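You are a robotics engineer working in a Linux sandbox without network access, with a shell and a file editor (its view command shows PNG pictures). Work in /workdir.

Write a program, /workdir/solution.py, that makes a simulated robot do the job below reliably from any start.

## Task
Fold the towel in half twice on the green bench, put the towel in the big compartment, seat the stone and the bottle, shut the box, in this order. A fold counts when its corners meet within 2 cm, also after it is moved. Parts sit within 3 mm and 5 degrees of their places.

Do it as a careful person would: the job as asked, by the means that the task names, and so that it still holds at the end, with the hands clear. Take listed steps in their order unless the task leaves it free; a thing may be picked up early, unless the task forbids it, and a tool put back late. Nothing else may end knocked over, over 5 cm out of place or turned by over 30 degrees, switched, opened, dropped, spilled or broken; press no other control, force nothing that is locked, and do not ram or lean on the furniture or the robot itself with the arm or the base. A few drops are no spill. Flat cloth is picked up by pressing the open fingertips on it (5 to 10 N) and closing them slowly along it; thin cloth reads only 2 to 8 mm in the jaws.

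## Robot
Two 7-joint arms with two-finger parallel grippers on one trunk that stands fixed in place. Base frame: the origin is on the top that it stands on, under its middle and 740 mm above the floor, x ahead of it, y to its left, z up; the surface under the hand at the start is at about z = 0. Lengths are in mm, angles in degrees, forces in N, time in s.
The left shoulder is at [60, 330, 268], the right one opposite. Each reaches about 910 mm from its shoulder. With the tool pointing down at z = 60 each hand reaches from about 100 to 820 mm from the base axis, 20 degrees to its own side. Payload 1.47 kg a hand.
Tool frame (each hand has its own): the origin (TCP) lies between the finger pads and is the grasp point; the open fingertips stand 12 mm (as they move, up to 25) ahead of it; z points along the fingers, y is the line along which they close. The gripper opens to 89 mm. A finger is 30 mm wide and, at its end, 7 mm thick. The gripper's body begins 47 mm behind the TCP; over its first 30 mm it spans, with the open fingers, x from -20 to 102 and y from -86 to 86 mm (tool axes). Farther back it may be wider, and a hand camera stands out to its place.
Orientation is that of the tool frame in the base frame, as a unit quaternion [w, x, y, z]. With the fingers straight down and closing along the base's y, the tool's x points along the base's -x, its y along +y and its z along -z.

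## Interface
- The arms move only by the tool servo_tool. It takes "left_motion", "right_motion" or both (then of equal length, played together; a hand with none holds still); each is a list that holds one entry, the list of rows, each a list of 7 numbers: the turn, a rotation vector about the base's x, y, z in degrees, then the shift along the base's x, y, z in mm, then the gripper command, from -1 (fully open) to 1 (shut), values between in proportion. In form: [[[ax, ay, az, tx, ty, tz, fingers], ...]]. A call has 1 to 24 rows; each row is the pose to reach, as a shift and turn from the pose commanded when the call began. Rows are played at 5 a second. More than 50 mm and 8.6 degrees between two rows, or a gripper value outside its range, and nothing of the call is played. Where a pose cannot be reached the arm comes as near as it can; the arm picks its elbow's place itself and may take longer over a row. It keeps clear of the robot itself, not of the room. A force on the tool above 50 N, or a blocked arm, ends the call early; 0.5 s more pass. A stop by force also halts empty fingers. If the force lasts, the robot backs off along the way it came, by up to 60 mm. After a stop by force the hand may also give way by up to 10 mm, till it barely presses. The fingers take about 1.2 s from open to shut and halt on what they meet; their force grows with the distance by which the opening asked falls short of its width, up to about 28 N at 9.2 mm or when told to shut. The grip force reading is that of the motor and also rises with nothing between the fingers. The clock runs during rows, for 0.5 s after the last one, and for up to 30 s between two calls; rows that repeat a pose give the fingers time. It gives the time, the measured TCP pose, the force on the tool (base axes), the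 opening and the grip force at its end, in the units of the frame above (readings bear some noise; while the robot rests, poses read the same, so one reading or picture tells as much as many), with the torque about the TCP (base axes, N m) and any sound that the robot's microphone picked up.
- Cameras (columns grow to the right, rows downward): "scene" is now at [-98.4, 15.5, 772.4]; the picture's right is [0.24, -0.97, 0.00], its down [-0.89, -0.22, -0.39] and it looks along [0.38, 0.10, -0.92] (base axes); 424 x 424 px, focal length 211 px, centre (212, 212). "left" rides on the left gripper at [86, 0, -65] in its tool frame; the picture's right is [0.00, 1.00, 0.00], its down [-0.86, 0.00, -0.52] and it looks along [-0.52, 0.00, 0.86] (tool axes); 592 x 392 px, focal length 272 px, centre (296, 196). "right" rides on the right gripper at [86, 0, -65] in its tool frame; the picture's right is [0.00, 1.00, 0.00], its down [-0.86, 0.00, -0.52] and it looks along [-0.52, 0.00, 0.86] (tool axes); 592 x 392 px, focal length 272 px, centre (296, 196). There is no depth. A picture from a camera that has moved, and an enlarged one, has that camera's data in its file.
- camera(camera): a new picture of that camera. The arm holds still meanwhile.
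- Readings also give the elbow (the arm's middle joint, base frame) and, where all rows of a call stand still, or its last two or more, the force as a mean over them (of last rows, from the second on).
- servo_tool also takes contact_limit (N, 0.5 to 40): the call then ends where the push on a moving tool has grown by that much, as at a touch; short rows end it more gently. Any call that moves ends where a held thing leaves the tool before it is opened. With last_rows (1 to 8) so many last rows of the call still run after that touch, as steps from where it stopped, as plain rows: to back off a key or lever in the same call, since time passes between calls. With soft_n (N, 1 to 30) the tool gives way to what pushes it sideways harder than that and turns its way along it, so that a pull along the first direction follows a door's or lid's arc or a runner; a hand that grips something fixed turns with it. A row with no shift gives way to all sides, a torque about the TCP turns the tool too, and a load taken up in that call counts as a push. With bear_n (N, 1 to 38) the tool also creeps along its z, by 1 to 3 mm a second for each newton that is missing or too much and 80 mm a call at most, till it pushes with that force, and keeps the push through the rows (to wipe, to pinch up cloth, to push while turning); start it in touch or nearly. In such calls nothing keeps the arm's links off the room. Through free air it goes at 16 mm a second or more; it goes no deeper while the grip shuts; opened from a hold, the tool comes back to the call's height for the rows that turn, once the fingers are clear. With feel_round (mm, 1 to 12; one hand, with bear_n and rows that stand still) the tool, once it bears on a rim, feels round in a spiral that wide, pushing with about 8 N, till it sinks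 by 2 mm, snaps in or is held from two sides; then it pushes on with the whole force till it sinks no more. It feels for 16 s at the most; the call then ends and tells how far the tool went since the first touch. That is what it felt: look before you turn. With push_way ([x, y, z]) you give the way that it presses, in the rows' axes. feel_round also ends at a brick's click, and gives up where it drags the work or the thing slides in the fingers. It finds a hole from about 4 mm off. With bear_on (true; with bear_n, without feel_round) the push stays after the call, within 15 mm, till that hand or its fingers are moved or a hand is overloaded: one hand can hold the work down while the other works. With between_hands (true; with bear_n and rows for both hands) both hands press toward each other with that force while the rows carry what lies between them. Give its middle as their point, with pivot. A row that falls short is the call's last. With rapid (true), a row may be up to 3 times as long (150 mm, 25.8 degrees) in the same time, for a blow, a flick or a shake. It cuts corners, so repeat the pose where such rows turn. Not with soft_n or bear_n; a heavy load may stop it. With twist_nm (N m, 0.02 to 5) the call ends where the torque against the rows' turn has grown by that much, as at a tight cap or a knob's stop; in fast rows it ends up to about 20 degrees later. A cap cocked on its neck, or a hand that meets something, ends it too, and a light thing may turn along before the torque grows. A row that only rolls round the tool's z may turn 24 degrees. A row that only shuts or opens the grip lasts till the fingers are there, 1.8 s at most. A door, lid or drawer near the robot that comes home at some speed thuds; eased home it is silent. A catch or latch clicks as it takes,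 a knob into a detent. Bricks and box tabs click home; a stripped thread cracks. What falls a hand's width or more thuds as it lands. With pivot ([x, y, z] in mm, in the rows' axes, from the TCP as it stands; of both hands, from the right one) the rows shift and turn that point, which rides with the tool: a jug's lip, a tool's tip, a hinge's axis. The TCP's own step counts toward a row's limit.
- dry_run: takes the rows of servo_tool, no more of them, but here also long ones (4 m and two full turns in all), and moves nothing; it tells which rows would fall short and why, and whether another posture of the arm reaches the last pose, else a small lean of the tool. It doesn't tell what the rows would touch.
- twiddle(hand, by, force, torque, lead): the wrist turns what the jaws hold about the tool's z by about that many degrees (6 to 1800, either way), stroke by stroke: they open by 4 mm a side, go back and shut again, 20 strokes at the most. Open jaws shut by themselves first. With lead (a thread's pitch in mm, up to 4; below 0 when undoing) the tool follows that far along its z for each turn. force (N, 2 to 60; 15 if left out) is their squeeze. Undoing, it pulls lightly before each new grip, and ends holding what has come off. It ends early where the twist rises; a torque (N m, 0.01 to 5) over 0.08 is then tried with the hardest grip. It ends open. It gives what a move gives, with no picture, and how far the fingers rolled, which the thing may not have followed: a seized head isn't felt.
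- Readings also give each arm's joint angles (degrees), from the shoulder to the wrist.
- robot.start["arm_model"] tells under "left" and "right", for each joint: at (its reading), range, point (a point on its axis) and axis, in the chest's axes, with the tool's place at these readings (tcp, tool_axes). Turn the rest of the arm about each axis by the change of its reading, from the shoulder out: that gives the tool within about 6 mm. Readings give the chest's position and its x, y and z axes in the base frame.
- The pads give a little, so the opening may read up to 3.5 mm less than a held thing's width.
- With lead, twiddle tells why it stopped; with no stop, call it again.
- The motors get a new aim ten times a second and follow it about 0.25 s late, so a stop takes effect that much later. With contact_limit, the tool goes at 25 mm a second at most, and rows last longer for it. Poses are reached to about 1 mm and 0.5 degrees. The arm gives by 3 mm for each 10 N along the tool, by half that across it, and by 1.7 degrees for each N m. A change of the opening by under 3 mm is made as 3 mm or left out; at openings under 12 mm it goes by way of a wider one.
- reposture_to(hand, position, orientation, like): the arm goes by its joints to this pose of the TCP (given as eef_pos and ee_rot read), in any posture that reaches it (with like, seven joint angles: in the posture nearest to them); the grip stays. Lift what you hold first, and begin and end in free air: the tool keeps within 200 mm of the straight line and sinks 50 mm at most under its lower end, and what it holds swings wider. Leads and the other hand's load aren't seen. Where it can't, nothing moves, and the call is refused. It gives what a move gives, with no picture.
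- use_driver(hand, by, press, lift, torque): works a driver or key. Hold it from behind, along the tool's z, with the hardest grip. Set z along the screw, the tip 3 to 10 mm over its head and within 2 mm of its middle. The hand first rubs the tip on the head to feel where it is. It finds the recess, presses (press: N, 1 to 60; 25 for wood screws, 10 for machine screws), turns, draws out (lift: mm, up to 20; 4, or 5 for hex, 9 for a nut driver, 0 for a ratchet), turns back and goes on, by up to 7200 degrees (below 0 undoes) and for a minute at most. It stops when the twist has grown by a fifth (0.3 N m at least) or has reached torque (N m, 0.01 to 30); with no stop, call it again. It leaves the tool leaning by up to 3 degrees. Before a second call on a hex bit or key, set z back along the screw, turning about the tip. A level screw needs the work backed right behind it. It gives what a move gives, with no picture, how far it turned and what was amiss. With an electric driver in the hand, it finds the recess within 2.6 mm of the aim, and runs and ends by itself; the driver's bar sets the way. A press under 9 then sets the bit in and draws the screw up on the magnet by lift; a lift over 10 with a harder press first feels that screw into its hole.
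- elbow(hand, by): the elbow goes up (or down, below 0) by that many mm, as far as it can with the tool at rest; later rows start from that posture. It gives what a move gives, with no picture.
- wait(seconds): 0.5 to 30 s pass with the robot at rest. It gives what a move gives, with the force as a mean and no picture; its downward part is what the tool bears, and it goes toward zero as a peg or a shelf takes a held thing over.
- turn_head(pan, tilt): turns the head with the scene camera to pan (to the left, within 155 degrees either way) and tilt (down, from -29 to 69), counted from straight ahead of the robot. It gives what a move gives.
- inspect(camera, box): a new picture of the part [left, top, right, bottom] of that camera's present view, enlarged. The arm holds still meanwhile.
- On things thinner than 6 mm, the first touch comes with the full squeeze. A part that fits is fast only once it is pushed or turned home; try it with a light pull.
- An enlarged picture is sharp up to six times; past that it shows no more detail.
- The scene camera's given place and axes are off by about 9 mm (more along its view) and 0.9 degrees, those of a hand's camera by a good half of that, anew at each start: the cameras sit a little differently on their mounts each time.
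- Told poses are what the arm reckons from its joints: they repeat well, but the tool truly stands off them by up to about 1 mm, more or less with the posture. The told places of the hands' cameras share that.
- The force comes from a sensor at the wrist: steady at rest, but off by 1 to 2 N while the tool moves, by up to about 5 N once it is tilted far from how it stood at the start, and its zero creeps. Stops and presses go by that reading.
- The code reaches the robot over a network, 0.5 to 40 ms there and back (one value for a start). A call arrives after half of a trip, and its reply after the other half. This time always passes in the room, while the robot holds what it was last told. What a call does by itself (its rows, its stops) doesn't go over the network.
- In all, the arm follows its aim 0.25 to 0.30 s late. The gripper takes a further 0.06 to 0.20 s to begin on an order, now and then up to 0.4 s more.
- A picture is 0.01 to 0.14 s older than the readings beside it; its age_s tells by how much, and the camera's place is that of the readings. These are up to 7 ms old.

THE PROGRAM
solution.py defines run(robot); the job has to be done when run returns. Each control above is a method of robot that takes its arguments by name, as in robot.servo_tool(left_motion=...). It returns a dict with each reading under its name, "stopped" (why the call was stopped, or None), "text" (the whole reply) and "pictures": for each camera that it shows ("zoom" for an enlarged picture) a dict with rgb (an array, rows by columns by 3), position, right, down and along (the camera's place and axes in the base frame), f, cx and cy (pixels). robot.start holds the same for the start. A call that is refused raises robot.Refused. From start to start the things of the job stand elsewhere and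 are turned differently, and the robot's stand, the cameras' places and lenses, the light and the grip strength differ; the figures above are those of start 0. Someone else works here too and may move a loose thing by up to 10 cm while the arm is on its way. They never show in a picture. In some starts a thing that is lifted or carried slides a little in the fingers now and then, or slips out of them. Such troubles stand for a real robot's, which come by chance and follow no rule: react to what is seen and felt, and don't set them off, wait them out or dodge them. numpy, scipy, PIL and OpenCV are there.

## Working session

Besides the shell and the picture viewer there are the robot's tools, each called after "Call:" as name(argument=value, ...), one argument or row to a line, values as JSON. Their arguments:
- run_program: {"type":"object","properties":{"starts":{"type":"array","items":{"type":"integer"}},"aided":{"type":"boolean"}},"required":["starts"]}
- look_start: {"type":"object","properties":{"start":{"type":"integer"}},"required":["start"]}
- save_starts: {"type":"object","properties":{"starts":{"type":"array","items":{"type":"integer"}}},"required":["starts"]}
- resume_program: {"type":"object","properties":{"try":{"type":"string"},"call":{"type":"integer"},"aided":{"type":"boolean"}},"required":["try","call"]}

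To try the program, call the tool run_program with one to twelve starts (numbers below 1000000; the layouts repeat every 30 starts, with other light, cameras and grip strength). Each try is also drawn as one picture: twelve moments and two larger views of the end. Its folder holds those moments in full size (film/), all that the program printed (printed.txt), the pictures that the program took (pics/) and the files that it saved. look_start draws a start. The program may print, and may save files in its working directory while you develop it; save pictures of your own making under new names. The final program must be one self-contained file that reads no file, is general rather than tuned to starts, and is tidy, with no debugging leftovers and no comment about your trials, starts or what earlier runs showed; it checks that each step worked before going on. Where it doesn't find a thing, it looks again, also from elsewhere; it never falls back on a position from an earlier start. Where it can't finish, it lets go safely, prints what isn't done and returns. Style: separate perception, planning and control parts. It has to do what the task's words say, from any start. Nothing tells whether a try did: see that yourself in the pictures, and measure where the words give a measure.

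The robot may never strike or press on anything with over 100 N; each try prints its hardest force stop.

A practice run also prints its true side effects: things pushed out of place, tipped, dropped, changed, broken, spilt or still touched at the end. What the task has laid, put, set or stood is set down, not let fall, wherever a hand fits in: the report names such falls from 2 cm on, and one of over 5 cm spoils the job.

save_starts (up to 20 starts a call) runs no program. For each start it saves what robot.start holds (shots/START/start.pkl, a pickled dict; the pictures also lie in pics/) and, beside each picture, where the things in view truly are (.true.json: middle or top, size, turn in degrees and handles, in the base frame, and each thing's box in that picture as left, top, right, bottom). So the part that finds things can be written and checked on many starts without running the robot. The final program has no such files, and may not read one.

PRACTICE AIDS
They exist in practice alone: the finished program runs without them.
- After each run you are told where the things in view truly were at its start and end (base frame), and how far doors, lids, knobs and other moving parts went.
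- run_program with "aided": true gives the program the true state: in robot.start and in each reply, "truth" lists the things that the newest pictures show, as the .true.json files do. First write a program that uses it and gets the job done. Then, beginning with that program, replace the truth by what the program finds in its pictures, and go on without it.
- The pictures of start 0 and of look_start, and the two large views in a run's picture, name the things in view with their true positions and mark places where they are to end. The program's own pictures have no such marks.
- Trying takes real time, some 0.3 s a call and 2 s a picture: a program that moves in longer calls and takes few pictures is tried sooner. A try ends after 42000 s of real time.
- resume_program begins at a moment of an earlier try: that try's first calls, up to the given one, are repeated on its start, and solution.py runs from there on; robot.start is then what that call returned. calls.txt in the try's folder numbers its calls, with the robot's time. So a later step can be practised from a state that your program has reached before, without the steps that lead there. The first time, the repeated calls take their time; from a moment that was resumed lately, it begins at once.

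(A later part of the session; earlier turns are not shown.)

```bash
cd /workdir/dev && cat > t6.py <<'EOF'
from fake import *
import pickle
np.set_printoptions(precision=0,suppress=True,linewidth=200)
D=sum([pickle.load(open(f'../runs/036_start{s}/ref.pkl','rb')) for s in (17,19)],[])
def detail(hand,j):
    S=arm_spheres(hand,j); best=[]
    for k,(foot,head,radius) in enumerate(POSTS):
        rod=np.subtract(head,foot); own=norm(np.subtract(head,SHOULDER[hand]))<1
        off=S-foot; al=(off@rod/(rod@rod)).clip(0,1)[:,None]; g=norm(off-al*rod)-radius-SPHERE_RADII
        if own: g[SPHERE_JOINTS<5]=999
        best.append((round(g.min()),'own' if own else 'oth' if k<2 else 'mast',int(g.argmin())))
    return min(best)
ok=[]
for h,j,r,got in D:
    if r!='ok': print(h[0],j,detail(h,j),round(joint_slack(j)),r[:60])
    else: ok.append((detail(h,j),round(joint_slack(j)),round(np.abs(got-j).max())))
print(len(ok)); print(sorted(ok)[:30]); print(sorted(ok,key=lambda o:o[1])[:8]); print(sorted(ok,key=lambda o:-o[2])[:8])
for s,n in ((17,'bottle'),(19,'stone')):
    room,things=room_of(s); t=things[n]
    if n=='bottle': room=room.without('stone')
    c=plan_seating(t,things['box'],room) or plan_relay(t,things['box'],room)
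    j=upright_posture(c.hand,t.pose.then(c.grip).shifted(90*UP)); print(s,c.hand,j,detail(c.hand,j))
    for h in HANDS:
        j=looking_posture(h,at_height(t.centre,20.),240,room,resting_posture(h),resting_posture(other(h)))
        if j is not None: print(' look',h,j,detail(h,j))
EOF
python3 t6.py; grep -A14 Traceback ../runs/035_start17/log.txt ../runs/035_start19/log.txt | grep ", in " | sed 's/.*, in //' | tr '\n' ' '
```

```text
l [-95.  13.  -0. 126.  58.  25.  88.] (12, 'mast', 11) 55 a posture was refused: it found no way there; nothing moved
l [-70.  56.  -0.  52. -29.  90. -56.] (34, 'oth', 21) 55 a posture was refused: it found no way there; nothing moved
l [ 26. -47.   0. 175. -25.  86. -30.] (32, 'own', 16) 6 a posture was refused: it found no way there; nothing moved
l [-95. -52.  -0. 176.  26.  82.  39.] (44, 'own', 17) 5 a posture was refused: it found no way there; nothing moved
l [-100.   13.   -0.  119.   23.   54. -115.] (9, 'mast', 11) 60 a posture was refused: it found no way there; nothing moved
l [-69.  55.  -0.  52. -23.  95. -44.] (67, 'oth', 21) 55 a posture was refused: it found no way there; nothing moved
l [ -75.   52.   -0.   62.  -18.   51. -127.] (65, 'oth', 16) 48 a posture was refused: it found no way there; nothing moved
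l [  75.  -64.    0.  178.   15.   83. -142.] (35, 'own', 16) 3 a posture was refused: it found no way there; nothing moved
l [-77.  27.  -0. 100.   5.  93.   6.] (82, 'oth', 12) 81 a posture was refused: it found no way there; nothing moved
l [-139.  -36.   -0.  169.   17.   84.   20.] (48, 'own', 21) 12 a posture was refused: it found no way there; nothing moved
l [148. -41.   0. 171. -17.  85. 159.] (32, 'own', 18) 10 a posture was refused: it found no way there; nothing moved
l [ -74.   24.   -0.  104.   -6.   51. -112.] (72, 'oth', 19) 63 a posture was refused: it found no way there; nothing moved
r [115. -67.   0. 179. -15.  84. 141.] (31, 'own', 17) 2 a posture was refused: it found no way there; nothing moved
r [-10. -67.  -0. 178. -11.  90. 155.] (6, 'own', 18) 3 a posture was refused: it found no way there; nothing moved
r [  92.   15.    0.  125.   -7.   16. -168.] (16, 'oth', 19) 7 a posture was refused: it found no way there; nothing moved
r [-12. -57.  -0. 179. -27.  84. -41.] (36, 'own', 16) 2 a posture was refused: it found no way there; nothing moved
r [ 91.   9.   0. 123. -15.  62. -38.] (49, 'mast', 10) 58 a posture was refused: it found no way there; nothing moved
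r [ 76.  38.   0.  91.  43.  25. 115.] (53, 'oth', 17) 60 a posture was refused: it found no way there; nothing moved
r [ -75.  -33.   -0.  166.    9.   85. -170.] (10, 'own', 18) 5 a posture was refused: it found no way there; nothing moved
r [ 87.  12.   0. 123. -24.  39.  78.] (60, 'oth', 16) 58 a posture was refused: it found no way there; nothing moved
r [107. -56.   0. 179. -31.  80. 134.] (38, 'own', 10) 2 a posture was refused: it found no way there; nothing moved
r [  76.   26.    0.  102.   33.   61. -117.] (31, 'oth', 18) 58 a posture was refused: it found no way there; nothing moved
r [ 95.  11.   0. 122.   5.  45. -61.] (32, 'mast', 10) 59 a posture was refused: it found no way there; nothing moved
r [ 94.  13.   0. 119. -18.  52. -70.] (42, 'mast', 10) 62 a posture was refused: it found no way there; nothing moved
l [  58.  -69.    0.  179.   11.   85. -144.] (28, 'mast', 5) 2 a posture was refused: it found no way there; nothing moved
l [-81.  23.  -0. 106. -29.  68. 131.] (39, 'oth', 14) 44 a posture was refused: it found no way there; nothing moved
l [ -74.   38.   -0.   81.   -2.   57. -160.] (81, 'oth', 16) 15 a posture was refused: it found no way there; nothing moved
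l [-78.  65.  -0.  34.   0.  82.  72.] (39, 'oth', 18) 37 a posture was refused: it found no way there; nothing moved
l [ 23. -61.   0. 179.  22.  87.  39.] (26, 'own', 17) 2 a posture was refused: it found no way there; nothing moved
l [-93.  12.  -0. 125.  -3.  29.   7.] (2, 'oth', 18) 56 a posture was refused: it found no way there; nothing moved
l [-142.  -49.   -0.  176.   26.   85. -147.] (32, 'own', 16) 5 a posture was refused: it found no way there; nothing moved
l [101. -63.   0. 178. -18.  81. 135.] (42, 'own', 17) 3 a posture was refused: it found no way there; nothing moved
l [-31. -42.  -0. 173.  23.  84.  28.] (41, 'own', 17) 8 a posture was refused: it found no way there; nothing moved
l [ 49. -57.   0. 176. -19.  81. 141.] (44, 'own', 17) 5 a posture was refused: it found no way there; nothing moved
l [ 45. -64.   0. 179. -20.  84. -43.] (32, 'own', 16) 2 a posture was refused: it found no way there; nothing moved
l [-92.  13.  -0. 119.  -0.  48. 124.] (57, 'mast', 11) 51 a posture was refused: it found no way there; nothing moved
l [-121.  -33.   -0.  170.   47.   60. -129.] (30, 'mast', 17) 11 a posture was refused: it found no way there; nothing moved
l [ 64. -66.   0. 178.  -1.  72. 165.] (12, 'own', 18) 3 a posture was refused: it found no way there; nothing moved
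l [ -78.   26.   -0.  100.    2.   58. -151.] (58, 'oth', 19) 24 a posture was refused: it found no way there; nothing moved
r [ 73.  38.   0.  86.  38.  51. -93.] (13, 'oth', 18) 80 a posture was refused: it found no way there; nothing moved
r [-25. -55.  -0. 177.  23.  85.  36.] (33, 'own', 17) 4 a posture was refused: it found no way there; nothing moved
r [ 90.  11.   0. 120.  -8.  51. -62.] (59, 'mast', 10) 61 a posture was refused: it found no way there; nothing moved
r [ -7. -59.  -0. 176. -12.  85. 153.] (23, 'own', 18) 5 a posture was refused: it found no way there; nothing moved
r [124. -67.   0. 178.  -6.  88. -18.] (17, 'own', 19) 3 a posture was refused: it found no way there; nothing moved
r [75. 46.  0. 68. 12. 67. 83.] (40, 'oth', 19) 71 a posture was refused: it found no way there; nothing moved
r [ 85.  15.   0. 120.  19.  34. 125.] (31, 'oth', 19) 50 a posture was refused: it found no way there; nothing moved
r [-159.  -56.   -0.  180.   30.   85.   41.] (35, 'own', 11) 1 a posture was refused: it found no way there; nothing moved
r [ -57.  -50.   -0.  172.    9.   80. -160.] (20, 'own', 18) 9 a posture was refused: it found no way there; nothing moved
72
[((1, 'mast', 18), 10, 4), ((2, 'mast', 11), 55, 3), ((4, 'mast', 9), 6, 4), ((6, 'mast', 11), 49, 8), ((6, 'mast', 18), 28, 2), ((11, 'own', 18), 2, 2), ((12, 'mast', 12), 18, 1), ((12, 'mast', 19), 34, 3), ((13, 'own', 19), 1, 1), ((14, 'mast', 10), 43, 8), ((15, 'mast', 10), 61, 4), ((16, 'mast', 10), 56, 4), ((17, 'mast', 12), 25, 3), ((18, 'mast', 18), 38, 15), ((21, 'mast', 11), 43, 39), ((21, 'mast', 14), 16, 2), ((21, 'mast', 14), 19, 3), ((21, 'own', 21), 9, 1), ((22, 'own', 21), 8, 1), ((23, 'mast', 10), 40, 1), ((23, 'own', 18), 2, 2), ((24, 'own', 18), 3, 1), ((25, 'mast', 18), 24, 1), ((25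, 'own', 18), 1, 0), ((25, 'own', 19), 7, 0), ((26, 'mast', 11), 42, 20), ((26, 'own', 18), 5, 3), ((27, 'own', 21), 11, 0), ((28, 'own', 18), 2, 3), ((30, 'mast', 10), 60, 3)]
[((25, 'own', 18), 1, 0), ((43, 'own', 10), 1, 2), ((13, 'own', 19), 1, 1), ((11, 'own', 18), 2, 2), ((39, 'own', 18), 2, 4), ((36, 'own', 18), 2, 0), ((23, 'own', 18), 2, 2), ((28, 'own', 18), 2, 3)]
[((36, 'mast', 17), 5, 41), ((21, 'mast', 11), 43, 39), ((26, 'mast', 11), 42, 20), ((18, 'mast', 18), 38, 15), ((40, 'mast', 11), 6, 9), ((6, 'mast', 11), 49, 8), ((14, 'mast', 10), 43, 8), ((44, 'mast', 11), 30, 6)]
17 left [-97. -45.  -0. 169.   1.  84.   1.] (39, 'own', 21)
 look left [-44. -58.  -0. 168. -11.  89. 153.] (28, 'own', 18)
 look right [  74.    4.    0.  133.   56.   38. -105.] (78, 'oth', 18)
19 left [-157.  -40.   -0.  172.   21.   86. -157.] (35, 'own', 16)
 look left [-60. -51.  -0. 166. -11.  85. 153.] (44, 'own', 18)
 look right [ 90.  -4.   0. 140.  14.  23. -27.] (32, 'mast', 10)
reposture call call _answer run seat g measure look_at reposture call call _answer run seat put_aside g _take 
```

```bash
cd /workdir/dev && cat >> t6.py <<'EOF'
print('-----')
rows=[]
for h,j,r,got in D:
    pair={h:j,other(h):resting_posture(other(h))}; ag=arms_gap(pair['left'],pair['right'])
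    S=arm_spheres(h,j); A=SPHERE_JOINTS<=1; B=(SPHERE_JOINTS>=5); G=(norm(S[A][:,None]-S[B])-SPHERE_RADII[A][:,None]-SPHERE_RADII[B]); 
    T=arm_chain(h,j)[2]; P=T.outward(gripper_points(89.)); own=norm(P[:,:2]-SHOULDER[h][:2]).min()-50
    rows.append((r=='ok',round(float(ag)),round(G.min()),round(own),detail(h,j)[0],round(j[3]),round(j[1])))
for ok in (False,True):
    print(ok,'cross',sorted((a,d) for o,a,g,w,d,j4,j2 in rows if o==ok and j4<160)[:26])
    print(ok,'own (selfgap,gripper-col,post,j4,j2)',sorted((g,w,d,j4,j2) for o,a,g,w,d,j4,j2 in rows if o==ok and j4>=160))
EOF
python3 t6.py | sed -n '/-----/,$p'
```

```text
-----
False cross [(0, 31), (1, 57), (2, 13), (2, 42), (5, 39), (6, 40), (7, 31), (7, 39), (7, 59), (8, 34), (10, 16), (10, 58), (13, 32), (16, 2), (19, 49), (19, 53), (19, 65), (20, 60), (22, 72), (26, 67), (26, 82), (29, 9), (29, 81), (47, 12)]
False own (selfgap,gripper-col,post,j4,j2) [(-16, -8, 6, 178, -67), (-1, 8, 23, 176, -59), (1, 4, 32, 171, -41), (4, 5, 10, 166, -33), (9, 7, 28, 179, -69), (9, 19, 20, 172, -50), (15, -1, 31, 179, -67), (17, 2, 35, 178, -64), (19, 10, 17, 178, -67), (22, -4, 32, 176, -49), (29, -11, 26, 179, -61), (29, 4, 35, 180, -56), (29, 7, 44, 176, -57), (32, 18, 38, 179, -56), (34, 11, 12, 178, -66), (35, 3, 36, 179, -57), (35, 5, 42, 178, -63), (36, -7, 32, 175, -47), (36, -5, 32, 179, -64), (37, -5, 33, 177, -55), (45, 2, 41, 173, -42), (46, 9, 44, 176, -52), (50, 11, 48, 169, -36), (70, 108, 30, 170, -33)]
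True cross [(8, 55), (10, 39), (10, 49), (13, 36), (18, 44), (19, 4), (20, 1), (24, 15), (26, 16), (26, 30), (29, 52), (30, 45), (31, 2), (62, 6), (76, 36), (82, 14), (85, 12), (89, 21), (91, 26), (93, 18), (101, 23), (101, 40), (145, 17), (168, 6), (187, 64), (218, 25)]
True own (selfgap,gripper-col,post,j4,j2) [(17, 9, 45, 172, -45), (17, 11, 11, 179, -69), (20, 34, 33, 173, -52), (27, 14, 44, 178, -64), (27, 21, 26, 166, -36), (28, 40, 13, 180, -75), (32, 21, 25, 164, -34), (34, 21, 23, 167, -41), (34, 41, 38, 178, -66), (36, 27, 22, 173, -52), (36, 34, 25, 174, -56), (36, 36, 35, 178, -65), (36, 56, 43, 180, -65), (37, 23, 62, 169, -34), (37, 25, 28, 165, -37), (38, 35, 37, 177, -63), (38, 36, 34, 175, -59), (41, 23, 24, 171, -49), (42, 32, 36, 164, -34), (42, 42, 35, 174, -56), (44, 35, 39, 161, -29), (44, 38, 21, 172, -48), (47, 33, 27, 170, -45), (47, 57, 64, 160, -24), (48, 30, 54, 176, -48), (49, 44, 45, 178, -64), (50, 41, 45, 164, -34), (51, 35, 34, 178, -62), (52, 36, 40, 170, -44), (57, 28, 64, 172, -40), (59, 26, 55, 168, -37), (60, 56, 35, 165, -36), (66, 29, 64, 167, -33), (67, 23, 62, 171, -40), (70, 29, 66, 167, -33), (76, 45, 41, 167, -36), (81, 37, 76, 168, -35), (88, 105, 31, 168, -35), (91, 98, 37, 170, -43), (99, 57, 38, 166, -34), (100, 120, 41, 168, -38), (110, 239, 21, 162, -21), (115, 110, 12, 163, -29), (116, 123, 21, 165, -35)]
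```

```bash
cd /workdir/dev && cat > t4.py <<'EOF'
from views import *
import lib
ims=[]
BODY=np.r_[drum(14,0,30.5),drum(7,35,35)]; CAP=drum(6.9,35,45)
for f in ['035_start3/v063','035_start3/v067','035_start6/v062','035_start13/v066','035_start10/v080']:
    v=load(f'/workdir/runs/{f}.pkl'); t=true_thing(v,'bottle'); k=3; print(v.truth['dropper bottle'])
    im=cv2.resize(v.rgb.astype(np.uint8),None,fx=k,fy=k,interpolation=cv2.INTER_CUBIC)
    for hull in (BODY,CAP):
        for a,b in (v.project(t.pose.outward(silhouette(v,t.pose,hull)))+.5)*k-.5: cv2.circle(im,tuple(a.round().astype(int)),1,(255,255,0),-1)
    ims.append(im[190*k:360*k,240*k:360*k])
save(ims,5)
EOF
python3 t4.py
```

```text
{'name': 'dropper bottle', 'centre': [452.0, -502.0, 23.0], 'size': [28.0, 28.0, 45.0], 'yaw': -139.0, 'tilt': 0, 'foot_top_z': [0.0, 45.0]}
{'name': 'dropper bottle', 'centre': [236.0, 181.0, 120.0], 'size': [28.0, 28.0, 45.0], 'yaw': -30.0, 'tilt': 0, 'foot_top_z': [97.0, 142.0]}
{'name': 'dropper bottle', 'centre': [473.0, -468.0, 23.0], 'size': [28.0, 28.0, 45.0], 'yaw': -19.0, 'tilt': 0, 'foot_top_z': [0.0, 45.0]}
{'name': 'dropper bottle', 'centre': [274.0, -272.0, 120.0], 'size': [28.0, 28.0, 45.0], 'yaw': -140.0, 'tilt': 1, 'foot_top_z': [97.0, 143.0]}
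{'name': 'dropper bottle', 'centre': [353.0, 160.0, 31.0], 'size': [28.0, 28.0, 45.0], 'yaw': 132.0, 'tilt': 0, 'foot_top_z': [8.0, 53.0]}
```

View /workdir/dev/m.png

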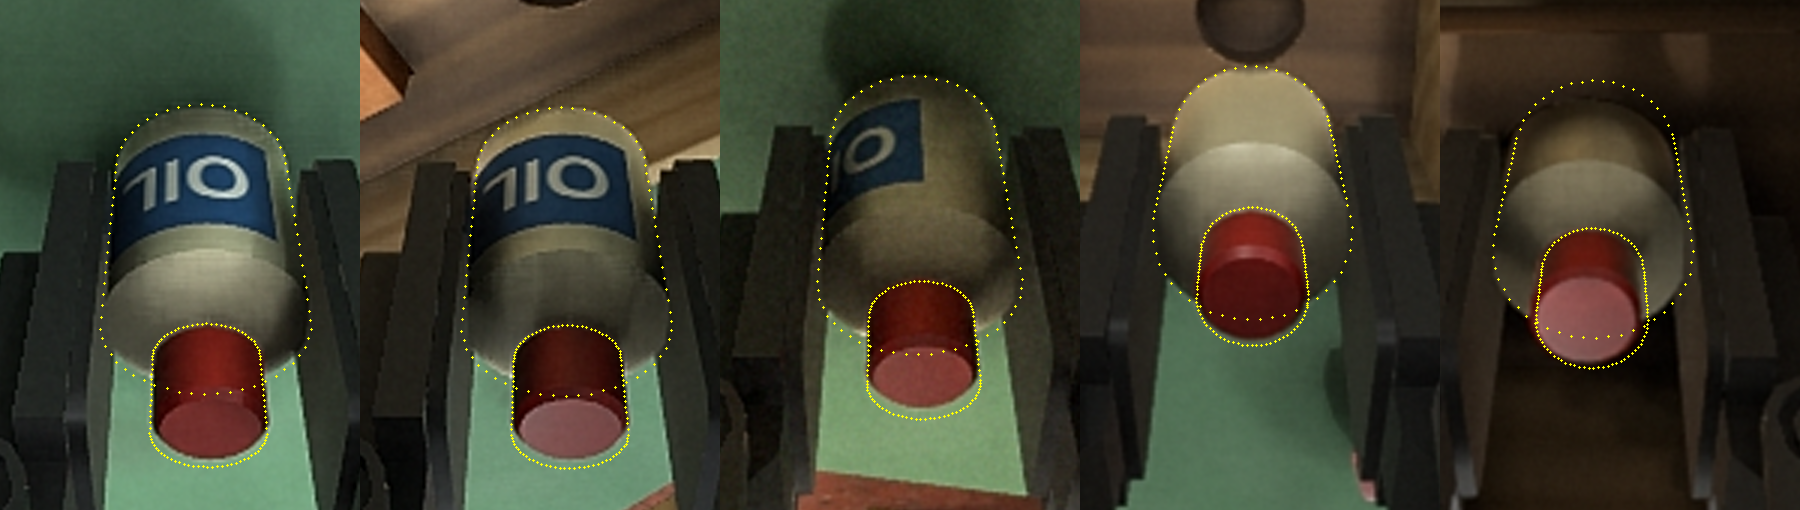

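```bash
cd /workdir && python3 - <<'EOF'
import sys; sys.path.insert(0,'/workdir/dev')
from ed import *
sub('a_head.py','''HULLS = {"box"''','''BOTTLE_BODY, BOTTLE_CAP = drum(13.9, 0, 30.5), drum(6.9, 35, 44.3)
HULLS = {"box"''')
sub('a_head.py','''np.r_[drum(14, 0, 30.5), drum(6.9, 35, 44.3)]}
KNOB = drum(14, 11, 39)''','''np.r_[BOTTLE_BODY, BOTTLE_CAP]}
KNOB = drum(15, 11, 39)''')
sub('a_head.py','''    @property
    def skin(self):''','''    @property
    def floor(self):
        """The height of what it rests on."""
        return self.pose.point[2] - (0.0 if self.upright else 14.0)

    @property
    def skin(self):''')
between('c_edges.py','def fit_pocket',None,'''def locate_roughly(views, name, near, yaw):
    """A thing that lies on or against another one, from where two views show its colour; None if they do not."""
    material, area, middle_height = {"stone": ("stone", 2200, 12.5), "bottle": ("pale", 900, 15.0), "lid": ("knob", 700, 25.0)}[name]
    matches = []
    for pair in itertools.product(*(blobs(ndimage.binary_opening(view.material(material)), 60)[:12] for view in views)):
        rays = [view.rays(pixels.mean(0)) for view, pixels in zip(views, pair)]
        depths = np.linalg.lstsq(np.stack([rays[0], -rays[1]], 1), views[1].pose.point - views[0].pose.point, rcond=None)[0]
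        ends = np.array([view.pose.point + depth * ray for view, depth, ray in zip(views, depths, rays)])
        middle = ends.mean(0)
        sizes = [abs(np.log(len(pixels) * view.pixel_size(middle) ** 2 / area)) for view, pixels in zip(views, pair)]
        if 5 < middle[2] < 115 and norm(middle[:2] - near) < 250 and max(sizes) < 1.1:
            matches.append((norm(ends[0] - ends[1]) + 5 * sum(sizes), middle, pair))
    misfit, middle, pair = min(matches, key=lambda match: match[0], default=(np.inf, None, None))
    if misfit > 16:
        return None
    floor = max(middle[2] - middle_height, 1.0)
    if name == "lid":
        return Thing(name, standing(middle, yaw, floor))
    poses = [(standing, turned) for turned in range(0, 180, 15 if name == "stone" else 180)]
    poses += [(lying, turned) for turned in range(0, 360, 20) if name == "bottle"]
    fits = [fit_thing(views, name, (*middle[:2], turned), rest, floor) for rest, turned in poses]
    return max(fits, key=lambda fit: fit[1] - norm(fit[0].centre - middle[:2]) / 60)[0]


def fit_pocket(view, box, held):
    """The box, moved so that its rim and the pockets lie where a view from just above shows them, or None."""
    cover = np.zeros(view.greenness.shape, np.uint8)
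    cv2.fillConvexPoly(cover, cv2.convexHull(view.project(held.pose.outward(HULLS[held.name])).round().astype(np.int32)), 1)
    hidden = ndimage.binary_dilation(cover | view.material("finger"), iterations=5)
    shading = 60 * np.log(view.rgb.mean(-1) + 4)
    parts = [(HULLS["box"], view.greenness)] + [(POCKETS[name], shading) for name in {held.name, "bottle"}]
    parts = [(hull, np.where(hidden, np.nan, image)) for hull, image in parts]

    def outlines(values):
        for hull, image in parts:
            edges = silhouette(view, standing(values[:2], values[2]), hull)
            yield view, image, lambda trial, edges=edges: view.project(standing(trial[:2], trial[2]).outward(edges))

    place, support = fit_edges((*box.centre, box.yaw), np.array([1.0, 1.0, 0.1]), outlines, (8, 4, 2))
    return Thing("box", standing(place[:2], place[2])) if support > 0.2 else None


def fit_held(view, tool, thing):
    """How the stone or the bottle has slid along the pads from where it is thought to be.

    Returns (x, z, turn) in tool axes and the share of its outline that bears this out.
    """
    local = tool.inverse().then(thing.pose)
    image = 40 * np.log(view.rgb + 12)

    def outlines(slide):
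        for hull in (BOTTLE_BODY, BOTTLE_CAP) if thing.name == "bottle" else (HULLS["stone"],):
            edges = silhouette(view, tool.then(slid(local, slide)), hull)
            yield view, image, lambda trial, edges=edges: view.project(tool.then(slid(local, trial)).outward(edges))

    sinking = -tool.axes[2, [0, 2]]
    fits = [fit_edges([*(sunk * sinking), turned], np.array([1.0, 1.0, 2.0]), outlines, (8, 4, 2))
            for sunk, turned in ((0, 0), (4, 0), (8, 0), (12, 0), (2, 12), (2, -12))]
    return max(fits, key=lambda fit: fit[1] - 0.004 * norm(fit[0]))


def slid(local, slide):
    pivot = np.array([0.0, 0.0, 18.0])
    return Pose(pivot + [slide[0], 0.0, slide[1]], turn(1, slide[2])).then(local.shifted(-pivot))
''')
sub('c_edges.py','''    return float(view.sample(view.material(material), view.project(points)).mean())''','''    pixels = view.project(points)
    return float(view.sample(view.material(material), pixels).sum() / max(view.holds(pixels).sum(), 1))''')
sub('b_view.py','''        if name == "finger":
            return ndimage.binary_opening(self.material("dark") & self.material("grey"), iterations=2)''','''        if name in ("finger", "knob"):
            return ndimage.binary_opening(ndimage.binary_closing(self.material("grey") & (light < -0.1)), iterations=2)''')
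EOF
python3 dev/build.py && cd dev && cat > t5.py <<'EOF'
from views import *
import time
rng=np.random.default_rng(0)
for r in sorted(glob.glob('/workdir/runs/035_start*')):
    ref={}
    for v in run_views(os.path.basename(r)):
        if v.cam=='scene' or not 23<v.width[v.cam]<28.5: continue
        n='stone' if v.width[v.cam]<26 else 'bottle'; t=true_thing(v,n); tool=v.tool[v.cam]
        if not t: continue
        if t.pose.point[2]<1.5:
            loc=tool.inverse().then(t.pose); loc.point[1]=0
            s,sup=fit_held(v,tool,Thing(n,tool.then(loc))); ref[n]=(loc,s); print('\n',r[-7:],n,s,f'{sup:.2f}',end=' ')
        elif t.pose.point[2]>50 and n in ref:
            loc,s0=ref[n]; t0=time.time()
            for d in ([0,0,0],[0,-6,0],[2,-2,8]):
                l2=slid(loc,d); s,sup=fit_held(v,tool,Thing(n,tool.then(l2))); e=slid(l2,s-s0)
                print('|',(e.point-loc.point)[[0,2]].round(1),round(turn_vector(e.axes@loc.axes.T)[1],1),f'{sup:.2f}',end='')
EOF
python3 t5.py
```

```text
 _start1 stone [ 0.37  2.4  -0.71] 0.61 
 start10 stone [-0.3   0.87  0.25] 0.77 | [-0.  -0.1] -0.3 0.61| [ 0.  -0.1] -0.3 0.61| [ 0.2 -0.4] 0.2 0.61
 start10 bottle [-2.77  3.7   2.18] 0.67 | [ 1.4 -1.3] -0.4 0.84| [ 1.6 -1.3] -0.4 0.85| [ 1.5 -1.2] -0.4 0.85
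 start11 stone [-0.03 -0.56  2.17] 0.61 
 start12 stone [-0.25  1.97  0.55] 0.82 | [-0.9 -0.2] -0.7 0.89| [-0.8 -0.2] -0.7 0.89| [-0.9 -0.2] -0.7 0.89
 start13 stone [ 0.3  1.9 -0.2] 0.74 | [-0.6  0.5] -0.6 0.86| [-0.6  0.5] -0.6 0.86| [-0.5  0.4] -0.5 0.85
 start13 bottle [-2.77  4.03  2.04] 0.64 | [ 0.5 -0.7] -0.1 0.65| [ 0.6 -0.7] -0.1 0.65| [ 0.5 -0.6] -0.0 0.65
 start14 stone [-0.19  0.93  0.51] 0.73 | [-0.2  0.5] -0.2 0.88| [-0.1  0.4] -0.2 0.88| [-0.1  0.4] -0.2 0.86
 start17 stone [-0.8   1.7   0.63] 0.59 | [-1.1  1.7] -1.0 0.82| [-2.8  1.4] 1.9 0.70| [-1.   1.6] -0.9 0.82
 _start3 stone [-0.51  1.45 -0.07] 0.88 | [-0.2  0.7] 0.0 0.82| [-0.1  0.6] 0.2 0.80| [0.1 0.4] 0.8 0.79
 _start3 bottle [-1.65  1.48  1.77] 0.72 | [0.  0.2] -0.0 0.86| [0.2 0.2] -0.1 0.86| [0.1 0.3] -0.1 0.86
 _start6 stone [-0.61  2.11 -0.21] 0.97 | [0.8 0.1] 0.1 0.98| [0.8 0. ] 0.1 0.98| [0.8 0. ] 0.1 0.98
 _start6 bottle [-1.19  1.89  1.73] 0.85 | [-0.  -0.1] 0.5 0.64| [ 0.2 -0.1] 0.5 0.64| [ 0.1 -0.1] 0.3 0.64
 _start7 stone [-0.29  1.48  0.19] 0.88 | [-1.1  1. ] -0.8 0.79| [-1.  1.] -0.8 0.79| [-1.1  1. ] -0.8 0.79
 _start7 bottle [-2.04  3.11  4.69] 0.70 
 _start8 stone [-0.34  2.02 -0.43] 0.77 | [ 0.4 -0.5] 0.4 0.86| [ 0.3 -0.5] 0.4 0.86| [ 0.4 -0.5] 0.4 0.88
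```

```bash
cd /workdir && python3 - <<'EOF'
import sys; sys.path.insert(0,'/workdir/dev')
from ed import *
sub('a_head.py','from dataclasses import dataclass, replace','from dataclasses import dataclass, field, replace')
sub('f_route.py','''    """What the arms have to keep clear of: walls as (point, inward normal) and named prisms on the bench."""
    bench: Rect
    walls: list
    prisms: dict
''','''    """What the arms have to keep clear of: walls as (point, inward normal), named prisms, refused (hand, joints)."""
    bench: Rect
    walls: list
    prisms: dict
    refused: list = field(default_factory=list)
''')
between('f_route.py','def posture_gap','def tucked_posture','''def posture_gap(hand, joints, room, other_joints, opening=FULL_OPENING, load=None):
    """Least distance of a travelling arm from everything; `load` has points of a held thing, in tool axes."""
    tool = arm_chain(hand, joints)[2]
    prisms = [*room.prisms.values(), *FEET, disc((0, 0), 2000.0, HULLS["box"][:, 2].max())]
    gaps = [room_gap(hand, joints, room.walls), things_gap(tool, gripper_points(opening), prisms),
            arms_gap({hand: joints, other(hand): other_joints})]
    if load is not None:
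        walls = [Rect(point - 500 * normal, heading(normal), (1000, 4000), 2000.0) for point, normal in room.walls]
        gaps.append(things_gap(tool, load, prisms + walls + [disc((-30, 0), 50, 500)]))
        points = tool.point[..., None, :] + load[::2] @ np.swapaxes(tool.axes, -1, -2)
        for arm, posture, last in ((hand, joints, 3), (other(hand), other_joints, 6)):
            distances = norm(points[..., None, :] - arm_spheres(arm, posture)[..., None, SPHERE_JOINTS <= last, :])
            gaps.append((distances - SPHERE_RADII[SPHERE_JOINTS <= last]).min((-1, -2)))
    return np.min(gaps, axis=0)


def posture_margin(hand, joints, room, opening=FULL_OPENING):
    """How far a posture is from those that the robot cannot or will not take beside the resting other arm."""
    spheres = arm_spheres(hand, joints)[..., WRIST_SPHERES, :]
    margins = [3 * (joint_slack(joints) - 3), reach_slack(joints), room_gap(hand, joints, room.walls) - 13,
               things_gap(arm_chain(hand, joints)[2], gripper_points(opening), FEET[2:4]) - 21,
               arms_gap({hand: joints, other(hand): resting_posture(other(hand))}) - 32, 3 * (joints[..., 5] - 6)]
    for prism in [*room.prisms.values(), disc((0, 0), 2000.0)]:
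        gaps = np.maximum(prism.distance(spheres), spheres[..., 2] - prism.height) - SPHERE_RADII[WRIST_SPHERES]
        margins.append(3 * gaps.min(-1))
    margins += [3 * (np.abs(joints - posture).max(-1) - 12) for arm, posture in room.refused if arm == hand]
    return np.nan_to_num(np.min(margins, axis=0), nan=-99.0)


''')
sub('e_arm.py','''def arms_gap(left_joints, right_joints):
    left, right = arm_spheres("left", left_joints), arm_spheres("right", right_joints)''','''def arms_gap(joints):
    left, right = (arm_spheres(hand, joints[hand]) for hand in HANDS)''')
sub('e_arm.py','BEYOND_ELBOW = SPHERE_JOINTS >= 3','WRIST_SPHERES = slice(9, 16)')
between('g_parts.py','def looking_posture','def seat_poses','''def looking_posture(hand, target, distance, room, joints, avoid=None):
    """The posture nearest to `joints` in which the hand's camera looks at `target`, well away from the point `avoid`."""
    yaws, pitches = np.array(list(itertools.product(range(0, 360, 15), (22, 36, 8, -10)))).T
    axes = tool_axes(yaws, pitches)
    cameras = target - axes @ (distance * unit([-0.34, 0, 0.94]))
    postures = upright_posture(hand, Pose(cameras - axes @ [86.0, 0, -65.0], axes))
    margins = np.minimum(posture_gap(hand, postures, room, resting_posture(other(hand))) - 15, posture_margin(hand, postures, room) - 4)
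    costs = (np.abs(postures - joints) @ [1, 1, 0, 1, 0.5, 0.5, 0.4]) + 6 * np.abs(pitches - 22)
    if avoid is not None:
        costs = costs + 15 * (0.45 * distance - norm(cameras - avoid)).clip(0)
    return postures[np.argmin(np.where(margins > 0, costs, np.inf))] if margins.max() > 0 else None


def grips_of(thing, seating):
    """The ways to hold a thing: poses of the tool in the thing's axes, the widths held and a cost for each."""
    if seating and (thing.floor > 0 or not thing.upright):
        ways = []
    elif not thing.upright:
        ways = [(yaw, pitch, 45 if yaw % 180 else 28) for yaw in range(0, 360, 90) for pitch in range(-60, 61, 15)]
    elif thing.name != "stone":
        pitches = (0, 14, -14, 28, -28, 42, -42)[:5 if seating else 7]
        ways = itertools.product(range(0, 360, 15), pitches, [30 if thing.name == "lid" else 28])
    elif seating:
        ways = itertools.product((0, 180), (0, 8, -8, 16, -16), [25])
    else:
        ways = [(yaw, pitch, 75 if yaw % 180 else 25) for yaw in range(0, 360, 90) for pitch in range(-42, 43, 7)]
    yaws, pitches, widths = np.array(list(ways), float).reshape(-1, 3).T
    lowest = 17.0 if thing.name == "lid" else 14.0 if seating else 6.0
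    tips = (lowest + 14.0 * np.abs(np.sin(np.radians(pitches))))[:, None] * UP
    axes = tool_axes(yaws, pitches)
    grips = Pose(tips - axes[..., 2] * tip_length(widths)[:, None], axes)
    if not thing.upright:
        body = np.outer(widths == 28, [1, 0, 0]) * (8 * axes[:, :1, 2] - 7)
        grips = lying(np.zeros(2), 0).inverse().then(grips.shifted(body))
    return grips, widths, np.abs(pitches) + 0.4 * (widths - 25)


def access(hand, tools, room, opening, hover):
    """How well the hand gets down to each of these poses; positive where it can."""
    opening = np.minimum(opening, FULL_OPENING)
    points = gripper_points(opening)
    margins = [np.minimum(3 * things_gap(tools, points, [*room.prisms.values(), *FEET]), 40.0),
               40 * (things_gap(tools, points, [disc((0, 0), 2000.0)]) - 1.5), -400 * (tools.axes[..., 2, 2] + 0.4)]
    return np.min(margins + [posture_margin(hand, upright_posture(hand, tools.shifted(lift * UP)), room, opening)
                             for lift in (0.0, hover)], axis=0)


''')
between('g_parts.py','def plan_carry',None,'''def best_goal(name, hand, grip, width, goals, goal_costs, room):
    """The carry to the best of `goals` for a thing that is held in a given way, or None."""
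    setting = access(hand, goals.then(grip), room.without(name).with_open_box(), width + 8, HOVER[name])
    worth = np.where(setting > 0, 2 * np.minimum(setting, 15) - goal_costs, -np.inf)
    return Carry(hand, grip, width, goals[worth.argmax()], worth.max()) if setting.max() > 0 else None


def plan_carry(thing, goals, goal_costs, room, seating=False):
    """The best hand and grip to take a thing to one of `goals`, or None."""
    grips, widths, costs = grips_of(thing, seating)
    beneath = [name for name, prism in room.prisms.items() if name != "box" and prism.distance(thing.centre) < 0]
    best = None
    for hand in HANDS if len(widths) else ():
        taking = access(hand, thing.pose.then(grips), room.without(thing.name, *beneath).with_open_box(),
                        widths + FINGER_ROOM, HOVER[thing.name])
        merits = taking - costs
        for index in sorted(np.flatnonzero(taking > 0), key=lambda index: -merits[index])[:4500 // len(goals.point)]:
            if best and best.worth >= merits[index] + 25 - np.min(goal_costs):
                break
            carry = best_goal(thing.name, hand, grips[index], widths[index], goals, goal_costs - merits[index], room)
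            if carry and (best is None or carry.worth > best.worth):
                best = carry
    return best


def plan_seating(thing, box, room):
    return plan_carry(thing, seat_poses(thing.name, box), 0.0, room, seating=True)


def free_poses(thing, room, cost_of):
    """Batches of (poses, costs) of a thing on free parts of the bench, the cheapest first.

    `cost_of` judges the points that the thing would cover. A bottle on its side may also stay so, at the last.
    """
    big = thing.name == "lid"
    yaws, spots = thing.yaw + np.arange(0, 360, 15 if big else 45), room.bench.lattice(20 if big else 35)
    spots, yaws = np.tile(spots, (len(yaws), 1)), np.repeat(yaws, len(spots))
    outline = Thing(thing.name, standing((0, 0), 0)).prism.lattice(50)
    points = spots[:, None] + outline @ np.swapaxes(turn(2, yaws)[:, :2, :2], 1, 2)
    clearance = room.without(thing.name).clearance(points).min(1)
    free = np.flatnonzero(clearance > (12 if big else 35))
    costs = np.full(len(spots), np.inf)
    costs[free] = cost_of(points[free]) - 0.3 * clearance[free].clip(max=40 if big else 80)
    order = np.argsort(costs)[:min(len(free), 1200 if thing.upright else 300)]
    for rest in [standing] + [lying] * (not thing.upright):
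        for batch in np.array_split(order, len(order) // 150 + 1) if len(order) else ():
            yield rest(spots[batch], yaws[batch]), costs[batch]


def handy_poses(thing, box, room):
    """Free poses that both hands reach well, above all the one that is nearer to the box."""
    near, far = sorted((point[:2] for point in SHOULDER.values()), key=lambda point: norm(point - box.centre))

    def cost_of(points):
        spots = points.mean(1)
        excess = [np.abs(norm(spots - near) - 430) - 110, np.abs(norm(spots - far) - 460) - 140, 200 - spots[:, 0]]
        return 0.2 * np.clip(excess, 0, None).sum(0)

    return free_poses(thing, room, cost_of)


def plan_relay(thing, box, room):
    """A carry to a spot on the bench, if possible one from which a hand can take the thing to its seat."""
    fallback = None
    for goals, costs in handy_poses(thing, box, room):
        carry = plan_carry(thing, goals, costs, room)
        if carry and plan_seating(Thing(thing.name, carry.goal), box, room):
            return carry
        fallback = fallback or carry
    return fallback
''')
sub('h_control.py','''        self.things = {}

''','''        self.things = {}

''') 
sub('h_control.py','''normal)], prisms)''','''normal)], prisms,
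                    self.arms.refused)''')
sub('h_control.py','''        self.opening = {hand: min(self.width(hand) + 0.1, FULL_OPENING) for hand in HANDS}
''','''        self.opening = {hand: min(self.width(hand) + 0.1, FULL_OPENING) for hand in HANDS}
        self.refused = []
''')
sub('h_control.py','''            raise Trouble(f"a posture was refused: {refusal}")''','''            self.refused.append((hand, joints))
            raise Trouble(f"a posture was refused: {refusal}")''')
between('h_control.py','    def go(self','    def travel','''    def go(self, hand, joints, load=None):
        arms = self.arms
        room = self.room.without(load.name) if load else self.room
        points = arms.pose(hand).inward(load.skin) if load else None

        def gap_of(postures):
            return posture_gap(hand, postures, room, arms.joints(other(hand)), arms.width(hand), points)

        if np.abs(joints - arms.joints(hand)).max() > 1.0:
            route = find_route(hand, arms.joints(hand), joints, gap_of, room)
            if route is None:
                arms.refused.append((hand, joints))
                raise Trouble(f"no clear way for the {hand} arm")
            for posture in route:
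                arms.reposture(hand, posture)

''')
between('h_control.py','    def look_at(self','    def _note','''    def look_at(self, target, distance=340.0, avoid=None):
        """A hand camera's picture of a point, taken from well away from the point `avoid`."""
        for hand in sorted(HANDS * 2, key=lambda hand: abs(norm(target - SHOULDER[hand]) - 480)):
            joints = looking_posture(hand, target, distance, self.room, self.arms.joints(hand), avoid)
            if joints is not None:
                self.rest(other(hand))
                self.rise(hand)
                try:
                    self.go(hand, joints)
                except Trouble:
                    continue
                self.arms.open(hand)
                return self.eyes.look(hand)
        self.rest(*HANDS)
        return self.eyes.enlarge(target, 200.0)

''')
between('h_control.py','    def measure(self','    def survey','''    def measure(self, name):
        """Looks at a thing from near by; searches the bench, the box and the lid if it is not where it was."""
        if name not in self.things or not self._look_round(self.things[name]):
            last = self.things.get(name)
            self.search([name], 10)
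            guesses = [self.things[name]] if name in self.things else []
            guesses += [Thing(name, standing(prism.centre, last.yaw if last else 0.0))
                        for prism in self.room.without(name, "stone", "bottle").prisms.values()]
            if not any(self._look_round(guess) for guess in guesses):
                raise Trouble(f"the {name} was not found")
        return self.things[name]

    def _look_round(self, guess):
        """Looks for a thing near a guess, from two sides if need be. Returns whether it is found."""
        name, target = guess.name, at_height(guess.centre, 20.0)
        distance = 340.0 if name in ("box", "lid") else 270.0
        views = []
        for _ in range(2):
            views.append(self.look_at(target, distance, views[0].pose.point if views else None))
            if self.recognise(views[-1], guess):
                return True
        thing = name != "box" and locate_roughly(views, name, guess.centre, guess.yaw)
        if thing:
            self.things[name] = thing
        return bool(thing)

    def recognise(self, view, guess):
        """Notes where a view shows a thing lying on the bare bench near a guess. Returns whether it does."""
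        name = guess.name
        thing, support = fit_thing([view], name, (*guess.centre, guess.yaw), standing if guess.upright else lying)
        if support < 0.6 or not looks_right(view, thing):
            thing, _ = find_thing(view, name, disc(guess.centre, 250.0))
        others = self.room.without(name, "towel", "stone", "bottle").prisms.values() if name != "box" else ()
        if thing is None or any(prism.distance(thing.prism.lattice(20)).min() < -6 for prism in others):
            return False
        self.things[name] = turn_insert_ahead([view], thing) if name == "box" else thing
        return True

''')
sub('f_route.py','def find_route(hand, start, goal, gap_of):','def find_route(hand, start, goal, gap_of, room):')
sub('f_route.py','''        if gap > best_gap - 1e-6 and all(leg_is_plain(hand, leg) for leg in legs):''','''        if gap > best_gap - 1e-6 and all(leg_is_plain(hand, leg) for leg in legs) and all(
                posture_margin(hand, posture, room) > 0 for posture in route[1:-1]):''')
sub('/workdir/dev/rigid.py',"        place.look_at(at_height(place.things['box'].centre, 60.))\n","        print('DONE', _S.get('troubles'))\n")
sub('/workdir/dev/tail.py',"for n in ('fit_held','plan_relay')","""def _init(s, *a):
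    Exception.__init__(s, *a); note('TROUBLE', *a); _S.setdefault('troubles', []).append(str(a[0])[:50])
Trouble.__init__ = _init
trace(Packer, '_sits')
for n in ('fit_held','plan_relay','locate_roughly')""")
EOF
cat > src/i_parts.py <<'EOF'


class Packer:
    """Handles the stone, the bottle and the lid."""

    def __init__(self, place):
        self.place, self.arms, self.eyes = place, place.arms, place.eyes
        self.hand = self.name = self.hold = self.width = self.first_fit = None

    @property
    def held(self):
        return Thing(self.name, self.arms.pose(self.hand).then(self.hold))

    @property
    def holding(self):
        return self.name is not None and -4.0 < self.arms.width(self.hand) - self.width < 3.0

    def _check_grip(self):
        if not self.holding:
            raise Trouble(f"the {self.name} is not in the fingers")

    def _approach(self, name, plan):
        """Takes a hand over a thing till a look from there bears out where it is. Returns the carry."""
        place = self.place
        for _ in range(4):
            before = place.things[name]
            carry = plan(before)
            if carry is None:
                raise Trouble(f"no hand gets at the {name}")
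            place.rest(other(carry.hand))
            place.rise(carry.hand)
            self.arms.grip({carry.hand: min(carry.width + FINGER_ROOM, FULL_OPENING)})
            place.travel(carry.hand, before.pose.then(carry.grip).shifted(HOVER[name] * UP))
            if before.floor > 0:
                return carry
            if not place.recognise(self.eyes.look(carry.hand), before):
                place.measure(name)
            elif norm(place.things[name].centre - before.centre) < 8 and (
                    abs(wrap(place.things[name].yaw - before.yaw)) < 8 or name == "bottle" and before.upright):
                if name == "bottle" and before.upright:
                    place.things[name].pose.axes = before.pose.axes
                return carry
        raise Trouble(f"the {name} is not seen clearly from above")

    def _take(self, name, plan):
        """Takes a thing as `plan(thing)` says and brings it over its goal, which is returned."""
        arms, carry = self.arms, self._approach(name, plan)
        hand, thing = carry.hand, self.place.things[name]
        arms.settle(hand, thing.pose.then(carry.grip).shifted(42.0 * UP))
        arms.shift(hand, -42.0 * UP, step=6.0, contact_limit=6.0)
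        if arms.pose(hand).point[2] - thing.pose.then(carry.grip).point[2] > 8.0:
            raise Trouble(f"the fingers met something beside the {name}")
        self.hand, self.name, self.width = hand, name, carry.width
        self.hold = carry.grip.inverse()
        arms.grip({hand: 0.0})
        self.hold.point[[0, 2]] = arms.pose(hand).inward(thing.pose.point)[[0, 2]]
        self._check_grip()
        if name != "lid":
            self.first_fit, _ = fit_held(self.eyes.look(hand), arms.pose(hand), self.held)
        arms.shift(hand, HOVER[name] * UP, step=20.0)
        self._check_grip()
        self.place.travel(hand, carry.goal.then(carry.grip).shifted(HOVER[name] * UP), self.held)
        return carry.goal

    def _look_at_hold(self):
        """Takes into account how the thing has slid in the fingers. Returns the picture."""
        self._check_grip()
        view, tool = self.eyes.look(self.hand), self.arms.pose(self.hand)
        fit, support = fit_held(view, tool, self.held)
        hold = slid(self.hold, fit - self.first_fit)
        before, now = (view.project(tool.then(pose).outward(HULLS[self.name])) for pose in (self.hold, hold))
        if support > 0.5 and norm(now - before).mean() > 2.5:
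            note("SLID", fit - self.first_fit, support)
            self.hold = hold
        return view

    def _height_over(self, goal):
        self._check_grip()
        return self.held.pose.point[2] - goal.point[2]

    def _poise(self, goal, height):
        self.arms.settle(self.hand, goal.then(self.hold.inverse()).shifted(height * UP))

    def _lower(self, goal, beyond=6.0):
        """Brings the thing straight down towards `goal` till it touches."""
        self.arms.shift(self.hand, -(self._height_over(goal) + beyond) * UP, step=3.0, contact_limit=4.0)

    def _aim_at_pocket(self, goal):
        """Looks at the box from where the hand is. Returns the goal, moved as the box is seen to lie."""
        known = self.place.things["box"]
        box = fit_pocket(self._look_at_hold(), known, self.held)
        if box is None:
            raise Trouble("the box is not where it was")
        note("box again", box.centre - known.centre, box.yaw - known.yaw)
        self.place.things["box"] = box
        return box.pose.then(known.pose.inverse().then(goal))

    def _press_home(self, goal):
        """Feels for the seat if the thing bears on its rim, and presses it all the way down."""
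        arms, hand = self.arms, self.hand
        rim = (HULLS["box"][:, 2].max() if self.name == "lid" else INSERT_TOP) - goal.point[2]
        for pushes_left in (2, 1, 0):
            height = self._height_over(goal)
            note("high", height, arms.force(hand), self.held.pose.point - goal.point)
            if height < (1.0 if pushes_left else 2.5):
                return
            if height > rim + 2.5 or not pushes_left:
                raise Trouble(f"the {self.name} does not go into its place")
            way = {"feel_round": 4.0} if height > rim - 3.0 and pushes_left == 2 else {"soft_n": 1.5}
            arms.play({hand: [arms.aim[hand]] * 8}, bear_n=10.0, push_way=[0.0, 0.0, -1.0], **way)

    def _let_go(self):
        arms, hand, thing = self.arms, self.hand, self.held
        rest = standing if thing.upright or thing.name != "bottle" else lying
        self.place.things[self.name] = Thing(self.name, rest(thing.centre, thing.yaw, max(thing.floor, 0.0) * self.holding))
        self.name = None
        arms.grip({hand: min(arms.width(hand) + 9.0, FULL_OPENING)})
        arms.shift(hand, np.clip(190.0 - arms.aim[hand].point[2], 1.0, HOVER[thing.name]) * UP, step=30.0)

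    def _set_down(self, goal):
        if self.name != "lid":
            self._look_at_hold()
        self._poise(goal, 60.0 if self.name == "lid" else 30.0)
        self._lower(goal, 15.0)
        self._let_go()

    def free_hand(self):
        """After a mishap: sets down on a free spot what is still held, or else notes where it was lost."""
        place, arms, hand = self.place, self.arms, self.hand
        for _ in range(3):
            if not self.holding:
                break
            try:
                arms.shift(hand, max(HOVER[self.name] + 10 - self.held.floor, 1.0) * UP, step=20.0)
                grip = self.hold.inverse()
                carries = (best_goal(self.name, hand, grip, self.width, goals, costs, place.room)
                           for goals, costs in handy_poses(self.held, place.things["box"], place.room))
                goal = next((carry.goal for carry in carries if carry), place.things[self.name].pose)
                place.travel(hand, goal.then(grip).shifted(HOVER[self.name] * UP), self.held)
                self._set_down(goal)
            except Trouble:
                continue
        if self.holding:
            self._lower(standing(self.held.centre, 0.0))
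        if self.name:
            self._let_go()

    def _sits(self, name):
        """Whether a look from above shows the thing in its seat."""
        box = self.place.things["box"]
        seat = Thing(name, seat_poses(name, box)[0])
        view = self.place.look_at(at_height(box.centre, 40.0))
        if name == "lid":
            lid, support = fit_thing([view], "shut box", (*box.centre, box.yaw))
            return support > 0.8 and looks_right(view, Thing(name, lid.pose.at(seat.floor)))
        if self.place.recognise(view, box):
            seat = Thing(name, seat_poses(name, self.place.things["box"])[0])
        top = HULLS[name][HULLS[name][:, 2] == HULLS[name][:, 2].max()]
        shares = [share_of(view, "stone" if name == "stone" else "towel", seat.pose.outward(top * [part, part, 1])) for part in (0.3, 0.6)]
        return min(shares) > 0.7

    def put_aside(self, name, plan):
        """Moves a thing to the spot that `plan(thing)` finds for it."""
        try:
            self._set_down(self._take(name, plan))
        finally:
            self.free_hand()

    def seat(self, name):
        """One try at taking a thing from where it lies into its place in the box."""
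        place = self.place

        def to_seat(thing):
            return plan_seating(thing, place.things["box"], place.room)

        for _ in range(3):
            if to_seat(place.measure(name)):
                break
            self.put_aside(name, lambda thing: plan_relay(thing, place.things["box"], place.room))
        place.measure("box")
        try:
            goal = self._take(name, to_seat)
            if name != "lid":
                goal = self._aim_at_pocket(goal)
                self._poise(goal, 30.0)
                goal = self._aim_at_pocket(goal)
            self._poise(goal, 60.0 if name == "lid" else 20.0)
            self._lower(goal)
            self._press_home(goal)
            self._let_go()
        finally:
            self.free_hand()
        if not self._sits(name):
            raise Trouble(f"the {name} is not seen in its place")
EOF
python3 - <<'EOF'
import sys; sys.path.insert(0,'/workdir/dev')
from ed import *
sub('a_head.py','''HULLS = {"box": cuboid(202, 264, 0, 62), "lid": cuboid(202, 264, 6, 11), "stone": cuboid(75, 25, 0, 25),
         "bottle"''','''HULLS = {"box": cuboid(202, 264, 0, 62), "shut box": cuboid(202, 264, 0, 67), "lid": cuboid(202, 264, 6, 11),
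         "stone": cuboid(75, 25, 0, 25), "bottle"''')
sub('h_control.py','self.search(list(HULLS), 5)','self.search(["box", "lid", "stone", "bottle"], 5)')
sub('/workdir/dev/rigid.py',"""'lid'): packer.seat(name)""","""'lid'):
            for k in range(6):
                try: packer.seat(name); break
                except Trouble: pass
            else: raise Trouble('gave up')""")
EOF
python3 dev/build.py dev/tail.py dev/rigid.py && cd dev && python3 t1.py
```

```text
0 ['stone r 35 16deg w25', 'bottle l 48 14deg w28', 'lid l 54 14deg w30'] 0.2
1 ['stone r 35 16deg w25', 'lid r 68 0deg w30'] 0.8
2 ['stone l 70 0deg w25', 'bottle r 65 0deg w28', 'lid r 42 14deg w30'] 0.2
3 ['stone l 54 16deg w25', 'bottle r 69 0deg w28', 'lid r 68 0deg w30'] 0.2
4 ['stone l 70 0deg w25', 'bottle l 35 28deg w28', 'lid r 68 0deg w30'] 0.2
5 ['stone l 70 0deg w25', 'bottle l 41 28deg w28', 'lid l 67 0deg w30'] 0.7
6 ['stone r 70 0deg w25', 'bottle r 69 0deg w28', 'lid r 54 14deg w30'] 0.2
7 ['stone r 28 8deg w25', 'lid l 68 0deg w30'] 0.1
8 ['stone r 62 8deg w25', 'bottle r 28 28deg w28', 'lid r 54 14deg w30'] 1.3
9 ['stone r 70 0deg w25', 'bottle l 55 14deg w28', 'lid r 68 0deg w30'] 0.2
10 ['stone l 55 8deg w25', 'bottle r 55 14deg w28', 'lid r 54 14deg w30'] 0.2
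11 ['stone r 25 8deg w25', 'bottle r 31 28deg w28', 'lid r 68 0deg w30'] 0.9
12 ['stone RELAY r 49 35deg w25 [303. -96.]', 'bottle r 69 0deg w28', 'lid r 54 14deg w30'] 0.3
13 ['stone r 70 0deg w25', 'bottle r 55 14deg w28', 'lid r 54 14deg w30'] 0.2
14 ['stone r 43 16deg w25', 'bottle r 69 0deg w28', 'lid r 68 0deg w30'] 1.6
15 ['stone r 70 0deg w25', 'bottle r 19 28deg w28', 'lid r 68 0deg w30'] 0.2
16 ['stone l 70 0deg w25', 'bottle r 69 0deg w28', 'lid r 68 0deg w30'] 0.2
17 ['stone l 14 16deg w25', 'bottle l 8 28deg w28', 'lid l 68 0deg w30'] 0.1
18 ['stone l 70 0deg w25', 'bottle r 69 0deg w28', 'lid r 64 0deg w30'] 0.2
19 ['stone RELAY l 18 28deg w75 [ 349. -179.]', 'bottle r 69 0deg w28', 'lid r 68 0deg w30'] 1.8Traceback (most recent call last):
  File "<stdin>", line 257, in <module>
  File "/workdir/dev/ed.py", line 3, in sub
    s=open(path).read(); assert s.count(old)==1, (path, old[:60], s.count(old)); open(path,'w').write(s.replace(old,new))
                                ^^^^^^^^^^^^^^^
AssertionError: ('/workdir/dev/tail.py', "for n in ('fit_held','plan_relay')", 0)
```

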